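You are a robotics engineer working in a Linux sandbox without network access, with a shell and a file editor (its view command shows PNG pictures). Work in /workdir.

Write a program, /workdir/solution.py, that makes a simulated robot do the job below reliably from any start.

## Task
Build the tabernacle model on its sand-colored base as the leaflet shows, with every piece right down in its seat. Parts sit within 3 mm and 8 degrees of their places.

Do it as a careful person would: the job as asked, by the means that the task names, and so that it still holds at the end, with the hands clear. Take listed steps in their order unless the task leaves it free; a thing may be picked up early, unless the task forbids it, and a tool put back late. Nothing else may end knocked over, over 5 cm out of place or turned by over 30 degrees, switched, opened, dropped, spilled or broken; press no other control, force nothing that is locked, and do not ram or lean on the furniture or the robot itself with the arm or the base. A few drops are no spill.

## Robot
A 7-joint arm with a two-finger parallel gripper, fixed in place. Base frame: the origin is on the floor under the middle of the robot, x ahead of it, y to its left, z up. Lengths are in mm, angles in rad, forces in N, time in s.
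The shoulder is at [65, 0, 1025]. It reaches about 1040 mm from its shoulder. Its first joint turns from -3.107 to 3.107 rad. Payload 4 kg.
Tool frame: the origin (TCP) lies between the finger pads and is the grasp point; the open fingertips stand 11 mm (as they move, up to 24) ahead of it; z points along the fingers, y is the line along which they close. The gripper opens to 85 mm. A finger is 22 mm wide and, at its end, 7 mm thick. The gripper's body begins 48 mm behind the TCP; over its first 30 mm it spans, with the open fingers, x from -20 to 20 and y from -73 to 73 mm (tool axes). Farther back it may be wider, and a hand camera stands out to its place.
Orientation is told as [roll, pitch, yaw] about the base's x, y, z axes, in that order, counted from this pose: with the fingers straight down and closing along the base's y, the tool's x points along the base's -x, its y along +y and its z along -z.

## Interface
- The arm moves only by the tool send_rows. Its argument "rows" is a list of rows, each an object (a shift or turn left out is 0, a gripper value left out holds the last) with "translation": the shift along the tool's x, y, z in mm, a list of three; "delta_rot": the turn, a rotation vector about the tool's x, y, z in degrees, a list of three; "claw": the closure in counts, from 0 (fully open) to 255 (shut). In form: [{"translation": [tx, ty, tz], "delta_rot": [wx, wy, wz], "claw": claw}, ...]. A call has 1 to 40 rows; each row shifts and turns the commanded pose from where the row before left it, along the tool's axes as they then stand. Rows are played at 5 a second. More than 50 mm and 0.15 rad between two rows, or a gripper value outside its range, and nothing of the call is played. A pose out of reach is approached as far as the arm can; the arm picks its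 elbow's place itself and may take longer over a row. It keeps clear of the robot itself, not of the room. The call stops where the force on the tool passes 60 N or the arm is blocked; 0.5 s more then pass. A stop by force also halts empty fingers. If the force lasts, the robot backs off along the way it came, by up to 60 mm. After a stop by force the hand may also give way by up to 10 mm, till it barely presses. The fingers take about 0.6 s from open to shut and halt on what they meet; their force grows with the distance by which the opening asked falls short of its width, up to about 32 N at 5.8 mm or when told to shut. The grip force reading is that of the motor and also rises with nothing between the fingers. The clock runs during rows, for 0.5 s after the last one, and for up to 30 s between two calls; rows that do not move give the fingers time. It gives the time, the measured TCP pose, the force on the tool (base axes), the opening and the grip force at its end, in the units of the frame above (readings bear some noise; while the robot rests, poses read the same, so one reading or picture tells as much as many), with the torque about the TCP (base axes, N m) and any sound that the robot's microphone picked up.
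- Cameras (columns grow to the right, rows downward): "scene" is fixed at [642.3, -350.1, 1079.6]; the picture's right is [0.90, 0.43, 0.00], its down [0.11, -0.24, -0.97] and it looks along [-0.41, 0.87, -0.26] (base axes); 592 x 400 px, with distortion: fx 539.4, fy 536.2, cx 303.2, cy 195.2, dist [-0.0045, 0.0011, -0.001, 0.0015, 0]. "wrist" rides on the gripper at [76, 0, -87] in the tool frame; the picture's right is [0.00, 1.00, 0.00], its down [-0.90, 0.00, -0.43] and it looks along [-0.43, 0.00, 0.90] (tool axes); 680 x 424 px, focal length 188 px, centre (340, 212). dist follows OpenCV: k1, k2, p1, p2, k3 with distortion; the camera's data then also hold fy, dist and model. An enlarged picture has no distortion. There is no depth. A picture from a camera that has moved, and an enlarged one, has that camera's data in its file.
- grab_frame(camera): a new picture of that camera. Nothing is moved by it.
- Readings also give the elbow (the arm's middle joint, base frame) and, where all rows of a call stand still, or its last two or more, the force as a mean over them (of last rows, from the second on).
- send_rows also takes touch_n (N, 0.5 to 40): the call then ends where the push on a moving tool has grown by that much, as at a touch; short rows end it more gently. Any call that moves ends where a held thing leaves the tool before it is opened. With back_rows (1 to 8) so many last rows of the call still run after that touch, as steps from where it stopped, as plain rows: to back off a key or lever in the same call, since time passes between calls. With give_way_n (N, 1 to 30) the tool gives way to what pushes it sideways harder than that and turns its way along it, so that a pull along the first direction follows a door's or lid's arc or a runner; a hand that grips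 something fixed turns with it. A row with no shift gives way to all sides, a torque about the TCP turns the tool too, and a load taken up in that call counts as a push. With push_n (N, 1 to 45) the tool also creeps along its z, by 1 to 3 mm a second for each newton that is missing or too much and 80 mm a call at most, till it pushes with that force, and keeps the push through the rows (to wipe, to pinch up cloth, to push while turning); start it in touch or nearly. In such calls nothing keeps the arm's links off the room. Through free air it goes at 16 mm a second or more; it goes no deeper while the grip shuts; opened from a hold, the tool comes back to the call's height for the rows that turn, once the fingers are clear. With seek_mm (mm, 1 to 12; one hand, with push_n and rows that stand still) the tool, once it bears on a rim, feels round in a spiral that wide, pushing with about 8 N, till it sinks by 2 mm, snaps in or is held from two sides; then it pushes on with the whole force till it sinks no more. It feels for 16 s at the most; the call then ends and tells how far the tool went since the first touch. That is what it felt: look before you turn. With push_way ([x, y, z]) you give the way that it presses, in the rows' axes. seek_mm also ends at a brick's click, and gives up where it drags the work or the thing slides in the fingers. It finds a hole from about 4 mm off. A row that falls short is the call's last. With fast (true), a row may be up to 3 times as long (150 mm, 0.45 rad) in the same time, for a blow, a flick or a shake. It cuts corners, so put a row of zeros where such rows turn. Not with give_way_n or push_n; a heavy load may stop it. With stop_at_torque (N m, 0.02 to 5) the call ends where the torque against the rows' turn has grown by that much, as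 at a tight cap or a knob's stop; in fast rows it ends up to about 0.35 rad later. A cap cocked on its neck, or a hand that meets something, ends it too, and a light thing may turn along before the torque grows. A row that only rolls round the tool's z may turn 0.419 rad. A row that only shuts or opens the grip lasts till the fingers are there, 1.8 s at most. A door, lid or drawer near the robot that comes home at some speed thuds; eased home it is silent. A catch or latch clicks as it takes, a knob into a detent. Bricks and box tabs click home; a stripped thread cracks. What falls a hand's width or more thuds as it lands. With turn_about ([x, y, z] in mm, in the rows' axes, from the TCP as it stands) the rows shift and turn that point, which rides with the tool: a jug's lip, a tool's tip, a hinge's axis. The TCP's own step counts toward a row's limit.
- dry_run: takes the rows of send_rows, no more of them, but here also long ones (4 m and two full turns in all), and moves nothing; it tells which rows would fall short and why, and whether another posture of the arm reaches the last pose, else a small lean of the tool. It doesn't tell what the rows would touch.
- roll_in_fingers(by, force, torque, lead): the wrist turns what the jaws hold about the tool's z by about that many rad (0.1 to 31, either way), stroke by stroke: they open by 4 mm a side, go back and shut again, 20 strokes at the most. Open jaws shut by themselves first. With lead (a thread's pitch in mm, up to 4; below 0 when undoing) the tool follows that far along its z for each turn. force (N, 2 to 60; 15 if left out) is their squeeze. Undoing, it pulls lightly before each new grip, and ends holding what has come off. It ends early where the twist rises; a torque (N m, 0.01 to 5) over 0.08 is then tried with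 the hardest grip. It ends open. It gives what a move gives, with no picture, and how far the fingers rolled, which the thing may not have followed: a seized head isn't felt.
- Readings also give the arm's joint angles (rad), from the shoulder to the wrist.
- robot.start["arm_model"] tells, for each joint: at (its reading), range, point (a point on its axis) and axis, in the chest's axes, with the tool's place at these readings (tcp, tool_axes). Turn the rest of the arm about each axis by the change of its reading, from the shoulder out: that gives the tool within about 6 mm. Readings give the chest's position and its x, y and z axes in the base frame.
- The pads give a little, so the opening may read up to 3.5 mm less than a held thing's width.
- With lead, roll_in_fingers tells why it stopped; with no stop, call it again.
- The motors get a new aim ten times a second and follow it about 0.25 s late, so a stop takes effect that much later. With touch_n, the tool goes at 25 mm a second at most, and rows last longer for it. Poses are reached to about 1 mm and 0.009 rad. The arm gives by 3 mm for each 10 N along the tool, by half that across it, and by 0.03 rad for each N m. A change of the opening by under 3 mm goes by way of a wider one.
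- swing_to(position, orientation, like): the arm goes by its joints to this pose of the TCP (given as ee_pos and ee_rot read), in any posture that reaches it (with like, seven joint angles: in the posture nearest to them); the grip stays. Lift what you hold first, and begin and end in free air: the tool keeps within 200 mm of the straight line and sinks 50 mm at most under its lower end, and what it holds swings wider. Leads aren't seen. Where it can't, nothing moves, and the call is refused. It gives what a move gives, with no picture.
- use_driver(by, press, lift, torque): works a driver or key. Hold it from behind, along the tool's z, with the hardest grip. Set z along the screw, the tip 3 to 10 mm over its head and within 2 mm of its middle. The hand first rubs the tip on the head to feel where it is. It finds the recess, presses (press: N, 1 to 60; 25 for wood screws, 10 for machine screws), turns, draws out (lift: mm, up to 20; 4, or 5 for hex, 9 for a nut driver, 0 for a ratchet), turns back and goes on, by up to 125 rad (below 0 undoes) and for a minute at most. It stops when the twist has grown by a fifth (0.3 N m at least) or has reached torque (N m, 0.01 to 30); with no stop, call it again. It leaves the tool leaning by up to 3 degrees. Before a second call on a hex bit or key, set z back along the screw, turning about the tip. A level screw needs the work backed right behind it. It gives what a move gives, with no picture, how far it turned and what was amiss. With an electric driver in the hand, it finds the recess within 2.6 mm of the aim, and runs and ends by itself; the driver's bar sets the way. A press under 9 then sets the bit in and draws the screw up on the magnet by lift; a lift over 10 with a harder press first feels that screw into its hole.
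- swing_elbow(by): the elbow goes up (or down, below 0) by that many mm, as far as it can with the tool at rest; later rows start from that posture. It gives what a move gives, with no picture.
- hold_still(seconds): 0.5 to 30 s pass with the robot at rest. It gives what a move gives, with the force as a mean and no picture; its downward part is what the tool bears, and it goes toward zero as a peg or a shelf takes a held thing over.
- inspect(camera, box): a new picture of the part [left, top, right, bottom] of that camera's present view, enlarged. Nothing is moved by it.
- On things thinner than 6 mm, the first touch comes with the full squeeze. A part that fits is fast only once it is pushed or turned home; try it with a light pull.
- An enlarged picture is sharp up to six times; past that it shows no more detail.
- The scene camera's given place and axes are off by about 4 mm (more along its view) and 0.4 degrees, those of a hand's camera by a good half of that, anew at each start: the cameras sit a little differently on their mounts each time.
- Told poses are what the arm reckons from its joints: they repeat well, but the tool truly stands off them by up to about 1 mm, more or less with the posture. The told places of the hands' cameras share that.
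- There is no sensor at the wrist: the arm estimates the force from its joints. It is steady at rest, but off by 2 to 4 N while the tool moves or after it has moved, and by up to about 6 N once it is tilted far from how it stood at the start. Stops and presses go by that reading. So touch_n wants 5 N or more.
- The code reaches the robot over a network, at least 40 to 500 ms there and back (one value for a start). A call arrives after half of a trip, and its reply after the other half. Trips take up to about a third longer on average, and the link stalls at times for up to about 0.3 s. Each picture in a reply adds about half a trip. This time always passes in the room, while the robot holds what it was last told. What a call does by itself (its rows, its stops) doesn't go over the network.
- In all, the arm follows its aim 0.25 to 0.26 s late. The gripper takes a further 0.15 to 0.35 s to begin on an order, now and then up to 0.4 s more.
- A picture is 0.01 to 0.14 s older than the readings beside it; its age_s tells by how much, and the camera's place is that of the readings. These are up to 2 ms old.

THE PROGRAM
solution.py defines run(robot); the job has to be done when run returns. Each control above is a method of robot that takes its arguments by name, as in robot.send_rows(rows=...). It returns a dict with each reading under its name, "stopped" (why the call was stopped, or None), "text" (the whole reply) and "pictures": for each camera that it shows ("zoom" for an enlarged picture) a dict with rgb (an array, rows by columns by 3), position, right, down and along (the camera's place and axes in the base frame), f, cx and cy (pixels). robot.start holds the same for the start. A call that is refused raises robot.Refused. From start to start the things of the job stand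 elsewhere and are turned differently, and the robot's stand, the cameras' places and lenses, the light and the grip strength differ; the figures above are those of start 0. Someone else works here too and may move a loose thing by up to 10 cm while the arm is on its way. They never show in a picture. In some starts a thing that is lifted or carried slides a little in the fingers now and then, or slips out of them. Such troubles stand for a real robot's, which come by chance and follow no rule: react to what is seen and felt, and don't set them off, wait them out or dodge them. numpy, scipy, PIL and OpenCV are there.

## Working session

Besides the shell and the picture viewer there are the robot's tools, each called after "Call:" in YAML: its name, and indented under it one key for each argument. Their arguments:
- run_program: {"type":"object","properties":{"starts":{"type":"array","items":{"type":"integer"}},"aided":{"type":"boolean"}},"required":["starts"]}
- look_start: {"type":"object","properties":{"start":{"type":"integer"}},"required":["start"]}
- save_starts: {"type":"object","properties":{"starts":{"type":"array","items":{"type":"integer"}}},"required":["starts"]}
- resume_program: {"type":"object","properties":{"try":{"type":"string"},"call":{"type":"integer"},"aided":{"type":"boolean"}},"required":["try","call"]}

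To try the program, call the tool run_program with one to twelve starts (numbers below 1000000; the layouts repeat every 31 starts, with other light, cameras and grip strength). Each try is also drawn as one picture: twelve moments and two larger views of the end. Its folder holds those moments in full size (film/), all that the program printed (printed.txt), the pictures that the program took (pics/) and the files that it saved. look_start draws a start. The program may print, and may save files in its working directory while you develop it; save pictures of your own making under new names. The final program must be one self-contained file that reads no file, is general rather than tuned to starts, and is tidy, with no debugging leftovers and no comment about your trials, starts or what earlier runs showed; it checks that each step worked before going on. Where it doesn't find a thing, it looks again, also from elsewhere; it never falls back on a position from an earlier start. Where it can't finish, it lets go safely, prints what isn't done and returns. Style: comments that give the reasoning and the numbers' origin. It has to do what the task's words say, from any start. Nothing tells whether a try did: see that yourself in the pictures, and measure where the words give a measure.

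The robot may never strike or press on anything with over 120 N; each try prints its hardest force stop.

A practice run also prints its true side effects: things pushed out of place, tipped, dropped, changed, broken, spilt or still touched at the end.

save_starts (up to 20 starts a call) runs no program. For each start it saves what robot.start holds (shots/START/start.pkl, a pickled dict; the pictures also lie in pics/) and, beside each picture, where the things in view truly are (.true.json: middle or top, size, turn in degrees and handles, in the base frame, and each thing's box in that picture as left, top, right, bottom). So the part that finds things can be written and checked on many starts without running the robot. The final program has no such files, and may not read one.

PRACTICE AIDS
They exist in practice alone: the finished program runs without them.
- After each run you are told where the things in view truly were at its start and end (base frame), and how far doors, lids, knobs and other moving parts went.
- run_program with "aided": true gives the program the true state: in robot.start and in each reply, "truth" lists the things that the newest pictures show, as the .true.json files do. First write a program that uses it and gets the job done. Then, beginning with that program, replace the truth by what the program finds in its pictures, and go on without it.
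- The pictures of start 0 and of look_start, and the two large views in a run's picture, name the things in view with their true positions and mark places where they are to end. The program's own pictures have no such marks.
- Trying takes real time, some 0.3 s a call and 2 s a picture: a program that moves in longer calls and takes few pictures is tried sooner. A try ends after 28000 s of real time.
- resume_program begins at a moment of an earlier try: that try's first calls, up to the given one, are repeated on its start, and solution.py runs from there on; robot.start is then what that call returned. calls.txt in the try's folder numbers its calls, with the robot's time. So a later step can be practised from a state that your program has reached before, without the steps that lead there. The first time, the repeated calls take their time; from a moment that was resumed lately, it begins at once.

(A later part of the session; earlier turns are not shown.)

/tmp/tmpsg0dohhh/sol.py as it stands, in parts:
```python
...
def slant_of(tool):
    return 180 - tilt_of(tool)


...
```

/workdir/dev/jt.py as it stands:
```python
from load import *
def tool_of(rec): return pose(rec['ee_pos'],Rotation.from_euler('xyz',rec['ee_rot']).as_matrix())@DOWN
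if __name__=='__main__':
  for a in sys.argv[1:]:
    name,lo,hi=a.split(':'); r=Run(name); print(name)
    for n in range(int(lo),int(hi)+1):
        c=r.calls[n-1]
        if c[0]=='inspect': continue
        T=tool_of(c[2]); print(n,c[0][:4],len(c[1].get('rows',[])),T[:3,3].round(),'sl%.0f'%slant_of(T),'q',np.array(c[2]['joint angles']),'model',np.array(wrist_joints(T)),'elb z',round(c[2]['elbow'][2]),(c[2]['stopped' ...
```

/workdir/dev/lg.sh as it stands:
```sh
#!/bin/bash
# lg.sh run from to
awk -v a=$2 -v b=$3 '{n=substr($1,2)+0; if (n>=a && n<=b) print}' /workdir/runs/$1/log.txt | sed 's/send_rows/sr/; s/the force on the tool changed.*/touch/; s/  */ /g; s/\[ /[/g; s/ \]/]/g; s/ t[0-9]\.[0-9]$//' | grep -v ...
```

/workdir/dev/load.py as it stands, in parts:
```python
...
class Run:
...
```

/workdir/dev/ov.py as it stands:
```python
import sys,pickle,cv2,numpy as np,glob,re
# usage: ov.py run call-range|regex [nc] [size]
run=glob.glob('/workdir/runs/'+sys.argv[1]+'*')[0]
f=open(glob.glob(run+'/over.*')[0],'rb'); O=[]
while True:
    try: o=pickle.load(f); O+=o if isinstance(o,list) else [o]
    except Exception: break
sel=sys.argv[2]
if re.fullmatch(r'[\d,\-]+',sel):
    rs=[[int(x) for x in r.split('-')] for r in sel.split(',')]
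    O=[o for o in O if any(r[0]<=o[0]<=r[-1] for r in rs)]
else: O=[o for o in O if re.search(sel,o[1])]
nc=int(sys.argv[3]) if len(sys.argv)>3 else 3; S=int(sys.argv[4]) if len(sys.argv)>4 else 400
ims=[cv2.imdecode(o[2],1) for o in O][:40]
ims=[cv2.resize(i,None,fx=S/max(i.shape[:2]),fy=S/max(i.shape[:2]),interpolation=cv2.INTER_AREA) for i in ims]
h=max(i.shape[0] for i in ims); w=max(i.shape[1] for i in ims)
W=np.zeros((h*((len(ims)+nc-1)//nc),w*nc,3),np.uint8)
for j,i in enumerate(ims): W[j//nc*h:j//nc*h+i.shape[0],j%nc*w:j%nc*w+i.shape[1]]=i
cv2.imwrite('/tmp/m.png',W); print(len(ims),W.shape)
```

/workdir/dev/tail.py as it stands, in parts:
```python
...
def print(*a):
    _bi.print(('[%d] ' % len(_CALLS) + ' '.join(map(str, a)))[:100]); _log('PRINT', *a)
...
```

```bash
cd /workdir; dev/lg.sh 018_start15 306 331 "TRUE\|base\|misfit" | cut -c1-140 | tail -12; dev/lg.sh 018_start6 1029 1038 "base\|misfit" | cut -c1-140; cd dev; python - <<'EOF'
from jt import *
print({(tuple(s['chest position']),tuple(np.ravel(s['chest axes']))) for s in [pickle.load(open(f,'rb')) for f in glob.glob('/workdir/shots/*/start.pkl')]})
for name in ('017_start9','017_start11','017_start7'):
    r=Run(name); q=np.array([c[2]['joint angles']+[slant_of(tool_of(c[2]))] for c in r.calls if c[0]=='send_rows'])
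    print(name,np.percentile(abs(q[q[:,7]<5,4]),[50,90,100]),np.percentile(abs(q[:,4]),[50,90,100]),abs(q[:,6]).max(),q[:,5].min())
EOF
```

```text
[320] held pillar 0.76 212 dfoot [0.05 0.19 -0.01] drot [-0.05 0.01 -0.01] nv 2
[321] sr 3 {} [399.0, 530.0, 831.2] F [1.1, -1.3, 0.4] w 12.0 q7 0.744 
[322] sr 11 {'touch_n': 7} [398.9, 530.0, 818.2] F [-0.3, -1.7, 5.0] w 12.0 q7 0.754 
[324] held pillar 0.73 161 dfoot [-0.02 0.06 0.02] drot [-0.02 -0.02 0.] nv 2
[325] sr 3 {} [398.7, 529.3, 816.3] F [0.3, -1.3, 2.0] w 18.4 q7 0.757 
[326] sr 10 {} [398.4, 529.1, 871.5] F [1.4, -0.9, 1.6] w 18.4 q7 0.707 
[327] CHECK pillar True 0.71 131
[327] PLAN pillar cost 2.7 w12 tilt 0 slide 0 lean 0.0/0.0 t0.4 rt1289 [317.3 640.93 746.12]
[328] sr 21 {} [317.1, 641.1, 869.6] F [1.5, -1.0, 1.0] w 23.6 q7 -1.665 
[329] PRINT pillar: it isn't where it was
[330] sr 3 {} [317.1, 641.1, 869.6] F [1.4, -1.2, 0.7] w 30.8 q7 -1.665 
[331] sr 5 {} [316.9, 640.7, 879.7] F [1.3, -0.6, 0.2] w 30.8 q7 -1.677 
[1029] ANYHOW long wall 0.81 mid [170.32 724.17 759.95] up [0. 1. -0.] spot [183.81 716.83 755.14] t13.8
[1029] PLAN long wall None
[1029] PLAN long wall cost 38.2 w74.5 tilt 90 slide -5 lean 0.0/0.0 t8.9 rt3773 [196.84 751.04 759.98]
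[1029] STAGE slants 30 60 up [0. 1. -0.] [1. 0. 0.] centre [-4.51 9.19 37.7] to [598.07 187.17 790.14]
[1030] sr 28 {} [169.6, 725.2, 830.7] F [2.0, -0.3, -0.9] w 85.2 q7 1.26 
[1031] match long wall 0.70 [196.68 751.44 759.92 85.19 -34.85 -34.93] moved [-0.16 0.4]
[1032] sr 2 {} [169.7, 724.4, 821.7] F [2.4, -1.2, -1.6] w 85.2 q7 1.269 
[1033] sr 13 {'touch_n': 7} [169.5, 725.5, 775.0] F [1.8, -1.4, -1.3] w 85.2 q7 1.306 
[1034] sr 3 {} [169.9, 725.3, 775.3] F [1.7, -1.7, -1.3] w 75.9 q7 1.306 
[1035] sr 4 {'touch_n': 20} [169.1, 725.9, 789.3] F [1.8, -0.9, -2.0] w 75.9 q7 1.311 
[1035] TRUE long wall [171. 724. 773.] -45.0 tilt 90
[1035] ROUTE 87 h [29 29 29 28 13 22 34 18 28 37 53] end 59
[1036] sr 40 {} [204.1, 444.5, 783.2] F [1.5, -1.6, -2.0] w 75.3 q7 1.669 
[1036] TRUE long wall [208. 442. 749.] -45.0 tilt 90
[1037] sr 40 {} [208.7, 443.2, 783.0] F [3.0, -0.4, -1.0] w 0.0 q7 1.669 stopped in row 2: the held thing left the tool; the commanded pose 
[1037] TRUE long wall [208. 442. 743.] -45.0 tilt 90
[1037] PRINT long wall: the arm didn't arrive (stopped in row 2: the held thing left the tool; the commanded pose is now the measured one)
[1038] sr 3 {} [207.8, 443.4, 783.3] F [2.0, -0.3, -1.3] w 8.1 q7 1.669 
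{((-0.1, -0.1, 1024.9), (np.float64(1.0), np.float64(0.0), np.float64(0.0), np.float64(0.0), np.float64(1.0), np.float64(0.0), np.float64(0.0), np.float64(0.0), np.float64(1.0))), ((-0.1, -0.1, 1024.8), (np.float64(1.0), np.float64(0.0), np.float64(0.0), np.float64(0.0), np.float64(1.0), np.float64(0.0), np.float64(0.0), np.float64(0.0), np.float64(1.0))), ((-0.1, 0.1, 1024.8), (np.float64(1.0), np.float64(0.0), np.float64(0.0), np.float64(0.0), np.float64(1.0), np.float64(0.0), np.float64(0.0), np.float64(0.0), np.float64(1.0))), ((0.0, 0.1, 1024.9), (np.float64(1.0), np.float64(0.0), np.float64(0.0), np.float64(0.0), np.float64(1.0), np.float64(0.0), np.float64(0.0), np.float64(0.0), np.float64(1.0))), ((-0.1, 0.1, 1024.7), (np.float64(1.0), np.float64(0.0), np.float64(0.0), np.float64(0.0), np.float64(1.0), np.float64(0.0), np.float64(0.0), np.float64(0.0), np.float64(1.0))), ((0.0, -0.1, 1024.9), (np.float64(1.0), np.float64(0.0), np.float64(0.0), np.float64(0.0), np.float64(1.0), np.float64(0.0), np.float64(0.0), np.float64(0.0), np.float64(1.0))), ((-0.1, 0.0, 1024.9), (np.float64(1.0), np.float64(0.0), np.float64(0.0), np.float64(0.0), np.float64(1.0), np.float64(0.0), np.float64(0.0), np.float64(0.0), np.float64(1.0))), ((-0.1, 0.1, 1024.9), (np.float64(1.0), np.float64(0.0), np.float64(0.0), np.float64(0.0), np.float64(1.0), np.float64(0.0), np.float64(0.0), np.float64(0.0), np.float64(1.0))), ((0.2, 0.1, 1024.8), (np.float64(1.0), np.float64(0.0), np.float64(0.0), np.float64(0.0), np.float64(1.0), np.float64(0.0), np.float64(0.0), np.float64(0.0), np.float64(1.0))), ((0.1, 0.2, 1024.8), (np.float64(1.0), np.float64(0.0), np.float64(0.0), np.float64(0.0), np.float64(1.0), np.float64(0.0), np.float64(0.0), np.float64(0.0), np.float64(1.0))), ((0.1, 0.0, 1024.8),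 (np.float64(1.0), np.float64(0.0), np.float64(0.0), np.float64(0.0), np.float64(1.0), np.float64(0.0), np.float64(0.0), np.float64(0.0), np.float64(1.0))), ((-0.1, 0.0, 1024.7), (np.float64(1.0), np.float64(0.0004), np.float64(0.0), np.float64(-0.0004), np.float64(1.0), np.float64(0.0), np.float64(0.0), np.float64(0.0), np.float64(1.0))), ((0.0, -0.1, 1024.7), (np.float64(1.0), np.float64(0.0), np.float64(0.0), np.float64(0.0), np.float64(1.0), np.float64(0.0), np.float64(0.0), np.float64(0.0), np.float64(1.0))), ((-0.0, 0.0, 1024.9), (np.float64(1.0), np.float64(0.0), np.float64(0.0), np.float64(0.0), np.float64(1.0), np.float64(0.0), np.float64(0.0), np.float64(0.0), np.float64(1.0))), ((0.0, -0.1, 1025.0), (np.float64(1.0), np.float64(0.0), np.float64(0.0), np.float64(0.0), np.float64(1.0), np.float64(0.0), np.float64(0.0), np.float64(0.0), np.float64(1.0))), ((0.1, -0.0, 1025.0), (np.float64(1.0), np.float64(0.0), np.float64(0.0), np.float64(0.0), np.float64(1.0), np.float64(0.0), np.float64(0.0), np.float64(0.0), np.float64(1.0))), ((-0.2, -0.0, 1025.0), (np.float64(1.0), np.float64(0.0), np.float64(0.0), np.float64(0.0), np.float64(1.0), np.float64(0.0), np.float64(0.0), np.float64(0.0), np.float64(1.0))), ((-0.0, -0.0, 1024.8), (np.float64(1.0), np.float64(0.0), np.float64(0.0), np.float64(0.0), np.float64(1.0), np.float64(0.0), np.float64(0.0), np.float64(0.0), np.float64(1.0)))}
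017_start9 [0.15 0.38 0.41] [0.12 0.37 0.8 ] 2.035 0.056
017_start11 [0.41 0.78 0.9 ] [0.44 0.85 1.18] 2.292 0.468
017_start7 [0.35 0.58 0.72] [0.38 0.55 0.82] 1.857 0.611
```

```bash
cd /workdir; dev/lg.sh 018_start15 13 34 "TRUE\|base\|misfit\| sr" | cut -c1-110 | head -48; python dev/ov.py 018_start15 'match pillar' 5 260
```

```text
[13] SCENE [4.55 5.23 4.99 -0.08 -0. 0.46] [0.03 0.05] 131.18005 True
[16] match laver basin 0.72 [503.33 205.67 744.08 -0.08 0.04 -1.3] moved [-0.78 5.59]
[16] FOUND laver basin [503.33 205.67 744.08] -1.3
[17] match ark cover 0.81 [371.98 408.37 739.99 -0.2 -0.01 136.56] moved [-0.61 -0.96]
[17] match lampstand 0.37 [377.38 407.01 740.09 -0.06 0.19 136.37] moved [2.05 -4.67]
[17] match bread table 0.38 [373.1 408.82 740.12 -0.18 -0.27 135.95] moved [-0.19 -1.12]
[17] match incense altar 0.35 [369.46 416.22 740.11 -0.06 0.18 48.95] moved [-4.3 5.89]
[17] FOUND ark cover [371.98 408.37 739.99] 136.6
[18] match bread table 0.70 [360.68 335.04 739.91 0.58 0.57 162.54] moved [0.6 0.77]
[18] match incense altar 0.42 [354.93 336.83 740.08 0.04 0.12 73.66] moved [-5.68 1.76]
[18] FOUND bread table [360.68 335.04 739.91] 162.5
[19] match bronze altar 0.69 [490.14 287.72 739.69 -0.27 -0.04 35.84] moved [-0.31 1.56]
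[19] FOUND bronze altar [490.14 287.72 739.69] 35.8
[20] match ark chest 0.31 [358.99 270.11 740.06 0.05 -0.13 71.91] moved [4.08 1.26]
[20] match lampstand 0.68 [359.56 278.69 740.05 0.33 0.28 138.48] moved [1.5 3.44]
[20] match incense altar 0.42 [357.25 275.5 740.15 0.09 0.02 23.86] moved [1.09 4.08]
[20] FOUND lampstand [359.56 278.69 740.05] 138.5
[21] match ark chest 0.73 [240.07 388.49 739.82 0.33 0.39 92.56] moved [0.89 0.54]
[21] match incense altar 0.42 [243.11 380.9 740.13 -0.1 -0.06 -0.22] moved [1.3 -8.2]
[21] FOUND ark chest [240.07 388.49 739.82] 92.6
[22] match laver foot 0.73 [606.78 242.76 740.06 -0.18 -0.12 0.] moved [-0.43 0.82]
[22] FOUND laver foot [606.78 242.76 740.06] 0.0
[23] match incense altar 0.74 [518.52 145.53 739.94 -0.53 0.13 49.14] moved [-0.09 -0.04]
[23] FOUND incense altar [518.52 145.53 739.94] 49.1
[24] match pillar 0.55 [317.3 640.93 746.12 0.13 -0.19 -0.19] moved [4.61 -3.88]
[24] match short wall 0.42 [288.54 668.45 746.02 -0.52 -0.13 135.37] moved [-23.08 22.48]
[24] FOUND pillar [317.3 640.93 746.12] -0.2
[25] match pillar 0.79 [623.3 313.24 746.09 0.02 -0.07 4.01] moved [4.37 -4.46]
[25] FOUND pillar [623.3 313.24 746.09] 4.0
[26] match pillar 0.79 [658.26 339.7 746.1 0.03 -0.05 -6.18] moved [7.48 -5.45]
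[26] FOUND pillar [658.26 339.7 746.1] -6.2
[27] match pillar 0.74 [693.22 366.01 746.08 -0.01 -0.04 -6.34] moved [10.12 -5.67]
[27] FOUND pillar [693.22 366.01 746.08] -6.3
[28] match short wall 0.59 [289.41 667.13 745.99 -0.68 0.24 135.2] moved [3.84 -5.79]
[28] match long wall 0.55 [279.95 676.56 746.11 -0.03 0.39 134.64] moved [-5.62 3.64]
[28] FOUND short wall [289.41 667.13 745.99] 135.2
9 (464, 1300, 3)
```

View /tmp/m.png

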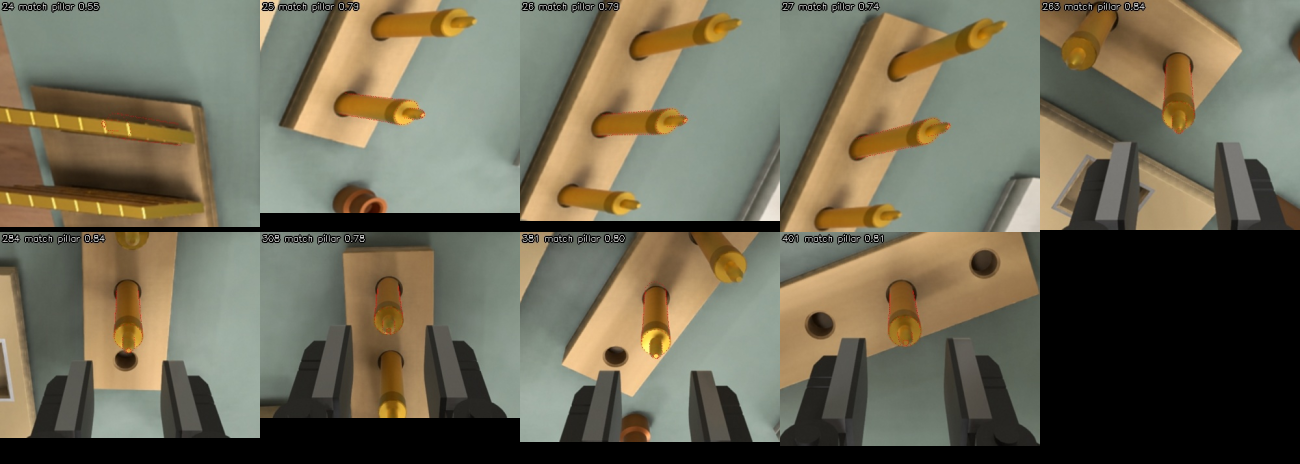

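```bash
cd /workdir && ls src dev && wc -l src/*.py && cat src/a_geometry.py src/b_kit.py
```

```text
dev:
basefit.py
build.sh
cal.pkl
cases
cases.py
e2.py
e3.py
e4.py
e5.py
e6.py
e7.py
e8.py
endstate.py
geo.py
iksim.py
ins.py
jt.py
lg.sh
lib0.py
load.py
mont.py
ov.py
replay.py
src_v2
src_v3
state.py
story.sh
sub.py
t_base.py
t_cal.py
t_hand.py
t_held.py
t_plan.py
t_prof.py
t_rec.py
t_regrasp.py
t_route.py
t_tilt.py
t_tilt2.py
t_wall.py
tail.py

src:
a_geometry.py
b_kit.py
c_vision.py
d_arm.py
e_plan.py
f_job.py
   231 src/a_geometry.py
   185 src/b_kit.py
   608 src/c_vision.py
   190 src/d_arm.py
   308 src/e_plan.py
   591 src/f_job.py
  2113 total
"""Builds the tabernacle model: finds the base and the pieces with the hand camera and seats them in the leaflet's order.

Lengths are in mm. A pose is a 4 x 4 matrix. Every piece is described by convex solids; the same description serves
to recognise it, to measure its pose (on the table, in the fingers, in its seat) and to keep the hand clear of it.
"""
import contextlib
import functools
import itertools
from dataclasses import dataclass, field, replace

import cv2
import numpy as np
from scipy.ndimage import gaussian_filter, maximum_filter1d
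from scipy.optimize import least_squares
from scipy.spatial import ConvexHull
from scipy.spatial.transform import Rotation

X, Y, Z = np.eye(3)
rad = np.radians
norm = np.linalg.norm


class Trouble(Exception):
    """A step didn't work; looking again may put it right."""


# ---------------------------------------------------------------------------------------------------------- poses

def pose(place=(0, 0, 0), turn=(0, 0, 0)):
    """The pose at this place, turned by a rotation vector or a rotation matrix."""
    T = np.eye(4)
    turn = np.asarray(turn, float)
    T[:3, :3] = turn if turn.ndim == 2 else cv2.Rodrigues(turn)[0]
    T[:3, 3] = place
    return T


DOWN = pose(turn=np.diag([-1.0, 1, -1]))     # the tool at an orientation of [0, 0, 0]


def inverse(T):
    return pose(-T[:3, :3].T @ T[:3, 3], T[:3, :3].T)


def apply(T, points):
    return np.asarray(points, float) @ T[:3, :3].T + T[:3, 3]


def shifted(T, by):
    return pose(by) @ T


def turned_about(point, turn):
    return pose(point, turn) @ pose(-np.asarray(point, float))


def turn_between(A, B):
    """The rotation vector from pose A to pose B, in A's axes."""
    return Rotation.from_matrix(A[:3, :3].T @ B[:3, :3]).as_rotvec()


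def turn_onto(a, b):
    """The shortest rotation vector that takes direction a to direction b."""
    axis = np.cross(a, b)
    return unit(axis if norm(axis) > 1e-6 else Y) * np.arctan2(norm(axis), a @ b)


def tilt_of(T):
    return np.degrees(np.arccos(np.clip(T[2, 2], -1, 1)))


def heading(T):
    return np.arctan2(T[1, 0], T[0, 0])


def wrapped(angle):
    return (angle + np.pi) % (2 * np.pi) - np.pi


def unit(v):
    return v / np.maximum(norm(v, axis=-1, keepdims=True), 1e-9)


def thinned(points, spacing):
    return points[np.unique(np.round(points / spacing), axis=0, return_index=True)[1]]


# --------------------------------------------------------------------------------------------------------- shapes

ROOM_ENOUGH = 12.0      # gaps wider than this are all the same


class Solid:
    """The convex hull of some points, with its faces and with sample points along its edges."""

    def __init__(self, points, plain=True, spacing=1.5):
        self.plain = plain      # of the piece's main colour
        hull = ConvexHull(points)
        self.corners, self.volume = hull.points[hull.vertices], hull.volume
        self.planes = np.unique(hull.equations.round(5) + 0.0, axis=0)
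        edges = []
        for i, (face, neighbours) in enumerate(zip(hull.simplices, hull.neighbors)):
            for k, j in enumerate(neighbours):
                n1, n2 = hull.equations[i, :3], hull.equations[j, :3]
                if j > i and n1 @ n2 < 0.9999:
                    a, b = hull.points[np.delete(face, k)]
                    count = max(1, round(norm(b - a) / spacing))
                    edges += [(a + (b - a) * (s + 0.5) / count, unit(b - a), n1, n2) for s in range(count)]
        self.edges = np.array(edges)

    def depth(self, points):
        """How far points lie outside the solid; below zero inside."""
        return (points @ self.planes[:, :3].T + self.planes[:, 3]).max(axis=1)

    def hides(self, points, eye):
        """Which lines of sight from the points to the eye pass through the solid."""
        out = points @ self.planes[:, :3].T + self.planes[:, 3] + 0.02
        rate = (self.planes[:, :3] @ eye + self.planes[:, 3] + 0.02) - out
        with np.errstate(divide='ignore', invalid='ignore'):
            cut = -out / rate
        enters = np.where(rate < 0, cut, 0).max(axis=1)
        leaves = np.where(rate >= 0, cut, 1).min(axis=1)
        return np.maximum(enters, 0) < np.minimum(leaves, 1)


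def span(s):
    return (-s / 2, s / 2) if np.isscalar(s) else s


def box(x, y, z, plain=True, spacing=1.5):
    """Each extent is a (from, to) pair, or a size centred on zero."""
    return Solid(list(itertools.product(span(x), span(y), span(z))), plain, spacing)


def lathe(profile, at=(0, 0), plain=True):
    """A solid of revolution about the vertical through `at`, from (diameter, height) pairs."""
    sides = 24 if max(profile)[0] > 8 else 12
    angles = np.arange(sides) * 2 * np.pi / sides
    grow = 1 / np.cos(np.pi / sides) ** 0.7      # so that the polygon's mean radius is the circle's
    return Solid([(at[0] + grow * d / 2 * np.cos(a), at[1] + grow * d / 2 * np.sin(a), z)
                  for d, z in profile for a in angles], plain)


def outline(shape, at, z, spacing=2.0):
    """Edge samples of a flat rectangle (two sizes) or circle (a diameter), running anticlockwise."""
    if np.isscalar(shape):
        angles = np.linspace(0, 2 * np.pi, max(10, round(np.pi * shape / spacing)), endpoint=False)
        points = [(shape / 2 * np.array([np.cos(a), np.sin(a), 0]), (-np.sin(a), np.cos(a), 0)) for a in angles]
    else:
        corners = np.array([(1, 1, 0), (-1, 1, 0), (-1, -1, 0), (1, -1, 0)]) * (*shape, 0) / 2
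        points = []
        for a, b in zip(corners, np.roll(corners, -1, axis=0)):
            count = max(2, round(norm(b - a) / spacing))
            points += [(a + (b - a) * (s + 1) / (count + 1), unit(b - a)) for s in range(count)]
    return np.array([(p + (*at, z), t, Z, Z) for p, t in points])


class Shape:
    """Solids, with marks on them (painted fields, mouths of holes) and creases, which show by their shade alone.

    pitch is given where the looks repeat along the length.
    """

    def __init__(self, colour, solids, marks=(), only_marks=False, creases=(), pitch=0.0):
        self.colour, self.solids, self.pitch = colour, solids, pitch
        edges = [*creases, *marks]
        for solid in [] if only_marks else solids:
            free = np.ones(len(solid.edges), bool)
            for other in solids:
                if other is not solid:
                    free &= other.depth(solid.edges[:, 0]) > 0.05
            edges.append(solid.edges[free])
        self.points, self.tangents, self.n1, self.n2 = np.concatenate(edges).transpose(1, 0, 2)
        self.dark = np.arange(len(self.points)) < sum(map(len, creases))
        bend = (self.n1 * self.n2).sum(axis=1)
        # The facets of round things show only on their outline.
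        self.sharp = (bend > 0.9999) | ((bend < 0.6) & (not only_marks))
        self.corners = np.concatenate([s.corners for s in solids])
        self.low, self.high = self.corners.min(axis=0), self.corners.max(axis=0)
        self.middle = (self.low + self.high) / 2
        self.radius = norm(self.corners - self.middle, axis=1).max()

    def above(self, z):
        """What shows of the shape when it stands in a hole this deep."""
        solids = [Solid(np.maximum(s.corners, (-np.inf, -np.inf, z)), s.plain) if s.corners[:, 2].min() < z else s
                  for s in self.solids if s.corners[:, 2].max() > z + 0.1]
        part = Shape(self.colour, solids, pitch=self.pitch)
        for name in ('points', 'tangents', 'n1', 'n2', 'sharp', 'dark'):
            setattr(part, name, getattr(self, name)[self.points[:, 2] > z - 0.01])
        return part

    def undersides(self):
        """The directions, in the shape's axes, that can point down at rest; each with the angle at which it tips."""
        mass_centre = np.average([s.corners.mean(axis=0) for s in self.solids], 0, [s.volume for s in self.solids])
        planes = Solid(self.corners, spacing=10).planes
        # The weight bears on that face of the hull which a plumb line from the centre of mass meets first.
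        nearness = planes[:, :3] / -(planes[:, :3] @ mass_centre + planes[:, 3])[:, None]
        tipping = [np.arcsin(unit(near - nearness[planes[:, :3] @ n < 0.9999]) @ n).min()
                   for n, near in zip(planes[:, :3], nearness)]
        return [(n, angle) for n, angle in zip(planes[:, :3], np.degrees(tipping)) if angle > 2]

    def hides(self, points, eye):
        hidden = np.zeros(len(points), bool)
        ray = unit(points - eye)
        near = norm(np.cross(self.middle - eye, ray), axis=1) < self.radius
        if near.any():
            hidden[near] = np.any([s.hides(points[near], eye) for s in self.solids], axis=0)
        return hidden

    def distance(self, points):
        """From the shape to the nearest of these points, up to ROOM_ENOUGH."""
        near = points[np.all((points > self.low - ROOM_ENOUGH) & (points < self.high + ROOM_ENOUGH), axis=1)]
        return min(ROOM_ENOUGH, *[s.depth(near).min() for s in self.solids]) if len(near) else ROOM_ENOUGH

    def edges_seen_from(self, eye):
        sight = unit(eye - self.points)
        f1, f2 = (self.n1 * sight).sum(axis=1), (self.n2 * sight).sum(axis=1)
        index = np.flatnonzero(((f1 > 0) != (f2 > 0)) | ((f1 > 0) & self.sharp))
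        return index[~self.hides(self.points[index], eye)]


def gap(movers, things):
    """The least room between two sets of (shape, pose) pairs; below zero if they overlap."""
    least = ROOM_ENOUGH
    for (a, A), (b, B) in itertools.product(movers, things):
        if norm(apply(A, a.middle) - apply(B, b.middle)) < a.radius + b.radius + least:
            b_in_a = inverse(A) @ B
            least = min(least, a.distance(apply(b_in_a, b.points)), b.distance(apply(inverse(b_in_a), a.points)))
    return least


# -------------------------------------------------------------------------------------------------------- the kit
# Sizes are those of the kit's parts. A piece's origin is the middle of its underside, its x runs along its length.

@dataclass(eq=False)
class Kind:
    name: str
    shape: Shape
    turns: int              # in how many turns about the vertical it looks the same; 0 if it is round
    plunge: float           # how far it goes down into its seat
    grips: list             # (width, turn of the closing line from the piece's y in degrees, height of the fingertips)
    holds: list             # for a fallen piece: (width, closing line, point between the pads)
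    rest: float = 0.0       # height of its underside over the table where it is laid out
    slides: tuple = (0,)    # how far from its middle, along its length, it may be gripped

    def __post_init__(self):
        self.seated = self.shape.above(self.plunge)
        self.laid_out = self.shape.above(min(self.plunge, 10)) if self.rest else self.shape

    def undersides(self):
        """The shape's undersides, one of each set that look alike, the steadiest first."""
        distinct = []
        for down, tipping in sorted(self.shape.undersides, key=lambda u: -u[1]):
            down = down if self.turns else np.array([norm(down[:2]), 0, down[2]])
            if all(apply(T, down) @ other < 0.995 for other, _ in distinct for T in self.likenesses(pose())):
                distinct.append((down, tipping))
        return distinct

    def likenesses(self, T):
        """The poses in which the piece looks just as it does at T."""
        count = self.turns or 16
        return [T @ pose(turn=Z * 2 * np.pi * i / count) for i in range(count)]

    def nearest_likeness(self, T, to):
        if self.turns:
            return min(self.likenesses(T), key=lambda like: norm(turn_between(to, like)))
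        return pose(T[:3, 3], turn_onto(to[:3, 2], T[:3, 2])) @ pose(turn=to[:3, :3])


def both(*sizes):
    """Every choice of signs for these sizes."""
    return itertools.product(*[(s, -s) for s in sizes])


def lampstand_solids():
    solids = [box(22, 14, (0, 13)), box(3.4, 4.5, (13, 50))]
    for radius in (5.8, 11.6, 17.4):
        path = [(radius, 50)] + [(radius * np.cos(a), 45.5 - radius * np.sin(a))
                                 for a in np.linspace(0, np.pi, 5 if radius < 8 else 9)] + [(-radius, 50)]
        rings = []
        for x, z in path:
            out = unit(np.array([x, 0, min(z - 45.5, 0)]))
            rings.append([(x, 0, z) + 2.1 * (np.cos(a) * out + np.sin(a) * Y) for a in np.arange(8) * np.pi / 4])
        solids += [Solid(a + b, spacing=3) for a, b in zip(rings, rings[1:])]
    return solids + [lathe([(4.8, 50), (5, 54)], (5.8 * i, 0)) for i in range(-3, 4)]


def wall_shape(length, planks):
    """Seen from the hand a wall is little more than its top, so its ends and the grooves there get many samples."""
    lines = [np.array([((x, y, 75), Y, Z, Z) for y in np.linspace(-1.8, 1.8, 8)])
             for x in np.linspace(-length / 2, length / 2, planks + 1)]
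    return Shape('gold', [box(length, 6.7, (10, 75), spacing=4), box(length - 28, 6.7, (0.5, 10), spacing=4)],
                 [lines[0], lines[-1]] * 2, creases=lines[1:-1], pitch=length / planks)


def curtain_shape(colour):
    return Shape(colour, [box(74, 13, (52, 60)), box(42, 5, (0, 52))], [outline(7, (x, 0), 60, 1) for x in (-29, 29)])


CHEST = Kind('ark chest', Shape(
    'gold', [box(34, 22, (0.5, 31))] + [box(54, (y - 1.4, y + 1.4), (14.1, 16.9)) for y in (-12.5, 12.5)],
    [outline((28.7, 16.7), (0, 0), 31)]), 2, 10, [(22, 0, 19.5), (34, 90, 19.5)],
    [(34, X, (0, 0, 24)), (34, X, (0, 0, 8)), (22, Y, (0, 0, 25)), (22, Y, (0, 0, 6)), (30.5, Z, (0, 0, 15.7))])
COVER = Kind('ark cover', Shape(
    'gold', [box(26, 14, (0.5, 7)), box(34, 22, (7, 15.5))] +
    [Solid([(s * x, y, z) for x, z in ((7.5, 15.5), (15.6, 15.5), (15, 24), (1.5, 30), (1.5, 27)) for y in (-4, 4)])
     for s in (-1, 1)]), 2, 7, [(8, 0, 17.5), (22, 0, 9), (34, 90, 9)], [(34, X, (0, 0, 11)), (22, Y, (0, 0, 11))])
LAMPSTAND = Kind('lampstand', Shape('gold', lampstand_solids()), 2, 10, [(4.8, 0, 32)],
                 [(39.5, X, (0, 0, 47)), (22, X, (0, 0, 8)), (14, Y, (0, 0, 8))])
TABLE = Kind('bread table', Shape(
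    'gold', [box(30, 16, (0.5, 10)), box((9, 15), 14, (10, 22)), box((-15, -9), 14, (10, 22)), box(30, 16, (22, 31))] +
    [lathe([(10.4, 31), (11, 34.5), (9.5, 36)], (x, 0), plain=False) for x in (-7, 7)]),
    2, 10, [(16, 0, 15), (30, 90, 15)], [(30, X, (0, 0, 20)), (16, Y, (0, 0, 26))])
INCENSE = Kind('incense altar', Shape(
    'gold', [box(16, 16, (0.5, 36)), box(10, 10, (36, 36.2), plain=False)] +
    [lathe([(3.6, 36), (1.4, 40)], at) for at in both(6, 6)]), 4, 10, [(16, 0, 16)], [(16, Y, (0, 0, 22))])
BRONZE = Kind('bronze altar', Shape(
    'copper', [box(38, 38, (0.5, 32)), box(32, 32, (32, 32.2), plain=False)] +
    [lathe([(4, 32), (1.6, 36)], at) for at in both(17, 17)]), 4, 10, [(38, 0, 14)], [(38, Y, (0, 0, 18))])
FOOT = Kind('laver foot', Shape(
    'copper', [lathe([(20, 0), (22, 1), (22, 14), (17, 16)]), lathe([(17, 16), (16.4, 28)])],
    [outline(11.5, (0, 0), 28, 1.5)]), 0, 10, [(16.5, 0, 17.5)], [(22, Y, (0, 0, 10))])
BASIN = Kind('laver basin', Shape(
    'copper', [lathe([(9, 0.5), (9, 8)]), lathe([(18, 8), (30, 13), (30, 22)]),
               lathe([(26, 22), (26, 22.1)], plain=False)]), 0, 8, [(30, 0, 10.5)], [(30, Y, (0, 0, 17))], rest=4)
PILLAR = Kind('pillar', Shape(
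    'gold', [lathe([(10, 0), (12, 1), (12, 68)]), lathe([(5, 68), (5, 77), (2, 80)])]),
    0, 10, [(12, 0, 44)], [(12, Y, (0, 0, 45))], rest=6)
VEIL, SCREEN = (Kind(name, curtain_shape(colour), 2, 12, [(13, 0, 42)], [(74, X, (0, 0, 56)), (42, X, (0, 0, 35))], 6)
                for name, colour in (('veil', 'purple'), ('door screen', 'blue')))
SHORT_WALL = Kind('short wall', wall_shape(78, 6), 2, 10, [(6.7, 0, 60)],
                  [(78, X, (0, 0, 45)), (74.5, Z, (0, 0, 37.7))], rest=6, slides=(0, 10, -10))
LONG_WALL = Kind('long wall', wall_shape(100, 8), 2, 10, [(6.7, 0, 60)],
                 [(74.5, Z, (x, 0, 37.7)) for x in (0, 20, -20)], rest=6, slides=(0, 7, -7, 15, -15, 25, -25, 35, -35))
FURNITURE = [CHEST, COVER, LAMPSTAND, TABLE, INCENSE, BRONZE, FOOT, BASIN]


@dataclass(eq=False)
class Seat:
    kind: Kind
    place: tuple            # of the seated piece's origin, in the base's frame
    turn: float = 0         # degrees
    rim: object = None      # outer size of the pale rim round a seat in the base
    on: tuple = ()          # the seats of the pieces that carry this one

    @property
    def pose(self):
        return pose(self.place, Z * rad(self.turn))


def leaflet_order():
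    """The seats in the order of the leaflet's steps.

    The base's frame has its origin in the middle of the top, x towards the bronze altar. Its seats are 10 deep.
    """
    chest = Seat(CHEST, (-116, 0, -10), 90, (29.8, 41.6))
    pillars = [Seat(PILLAR, (x, y, -10), 0, 19.7) for x in (-82, 41) for y in (29, -29)]
    foot = Seat(FOOT, (81, 0, -10), 0, 29.7)
    return [chest, Seat(COVER, (-116, 0, 14), 90, on=(chest,)),
            Seat(LAMPSTAND, (-5, -21, -10), 0, (29.8, 21.8)), Seat(TABLE, (-5, 21, -10), 0, (37.8, 23.8)),
            Seat(INCENSE, (-53, 0, -10), 0, (23.8, 23.8)),
            *pillars,
            Seat(VEIL, (-82, 0, 6), 90, on=tuple(pillars[:2])), Seat(SCREEN, (41, 0, 6), 90, on=tuple(pillars[2:])),
            Seat(BRONZE, (134, 0, -10), 0, (45.8, 45.8)), foot, Seat(BASIN, (81, 0, 10), on=(foot,)),
            Seat(SHORT_WALL, (-148.5, 0, -10), 90, (14.6, 57.6)),
            *[Seat(LONG_WALL, (x, y, -10), 0, (79.8, 14.6)) for y in (46, -46) for x in (-103, -1)]]


BASE_HEIGHT = 18


def base_shape():
    """The marks run so that the sand colour is always on their left: round the top, and backwards round each rim.

    Where a side of the base is in view, the top's edge is no change of colour but a crease.
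    """
    top = outline((330, 125), (0, 0), 0, 4)
    top[:, 3] = np.cross(top[:, 1], Z)
    rims = [outline(s.rim, s.place[:2], 0, 2.5) * [[1], [-1], [1], [1]] for s in leaflet_order() if s.rim]
    return Shape('sand', [box(330, 125, (-BASE_HEIGHT, 0))], [top] + rims, True, creases=[top[:, [0, 1, 3, 3]]])


BASE = base_shape()


# ------------------------------------------------------------------------------------------------------- the hand
# In the tool's frame. The outline follows the gripper's stated sizes and its linkage as the cameras show it.

CAMERA_ON_TOOL = pose((75.8, 0, -86.4), np.column_stack([Y, unit(np.array([-.9028, 0, -.43])),
                                                         unit(np.array([-.43, 0, .9028]))]))
WRIST = Shape(None, [lathe([(76, -140), (76, -98), (60, -78)]), box((-55, -30), 44, (-135, -84), spacing=4),
                     box((60, 97), 30, (-135, -83), spacing=4), box((-45, 80), 92, (-160, -135), spacing=4),
                     box(84, 84, (-330, -160), spacing=8)])


def fingertips(width):
    """How far the fingertips stand ahead of the TCP: they swing on 57 mm links, from 11 when open to 24 when shut."""
    return np.sqrt(57.15 ** 2 - (width / 2 - 4.9) ** 2) - 32


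@functools.lru_cache(None)
def fingers(width):
    inner, tip = width / 2, fingertips(width)
    knuckle = 64 + width / 8
    solids = [box(40, 76, (-98, -53), spacing=4)]
    for s in (-1, 1):
        back = ((6.5, 6.5), (11, 6.5), (13, 11), (13, 26), (17, 38), (6.5, 38))
        link = ((inner + 1, tip - 44, 19), (inner + 3, tip - 37.5, 14), (inner + 18, tip - 34, 14),
                (inner + 31, tip - 43, 14), (knuckle, -66, 14), (knuckle, -95, 14), (8, -95, 19.5), (8, -58, 19.5))
        solids += [box(22, (s * inner, s * (inner + 6.6)), (tip - 37.5, tip), spacing=2),
                   Solid([(x, s * (inner + y), tip - b) for y, b in back for x in (-7.5, 7.5)], spacing=2),
                   Solid([(x, s * y, z) for y, z, half in link for x in (-half, half)], spacing=3)]
    return Shape(None, solids)
```

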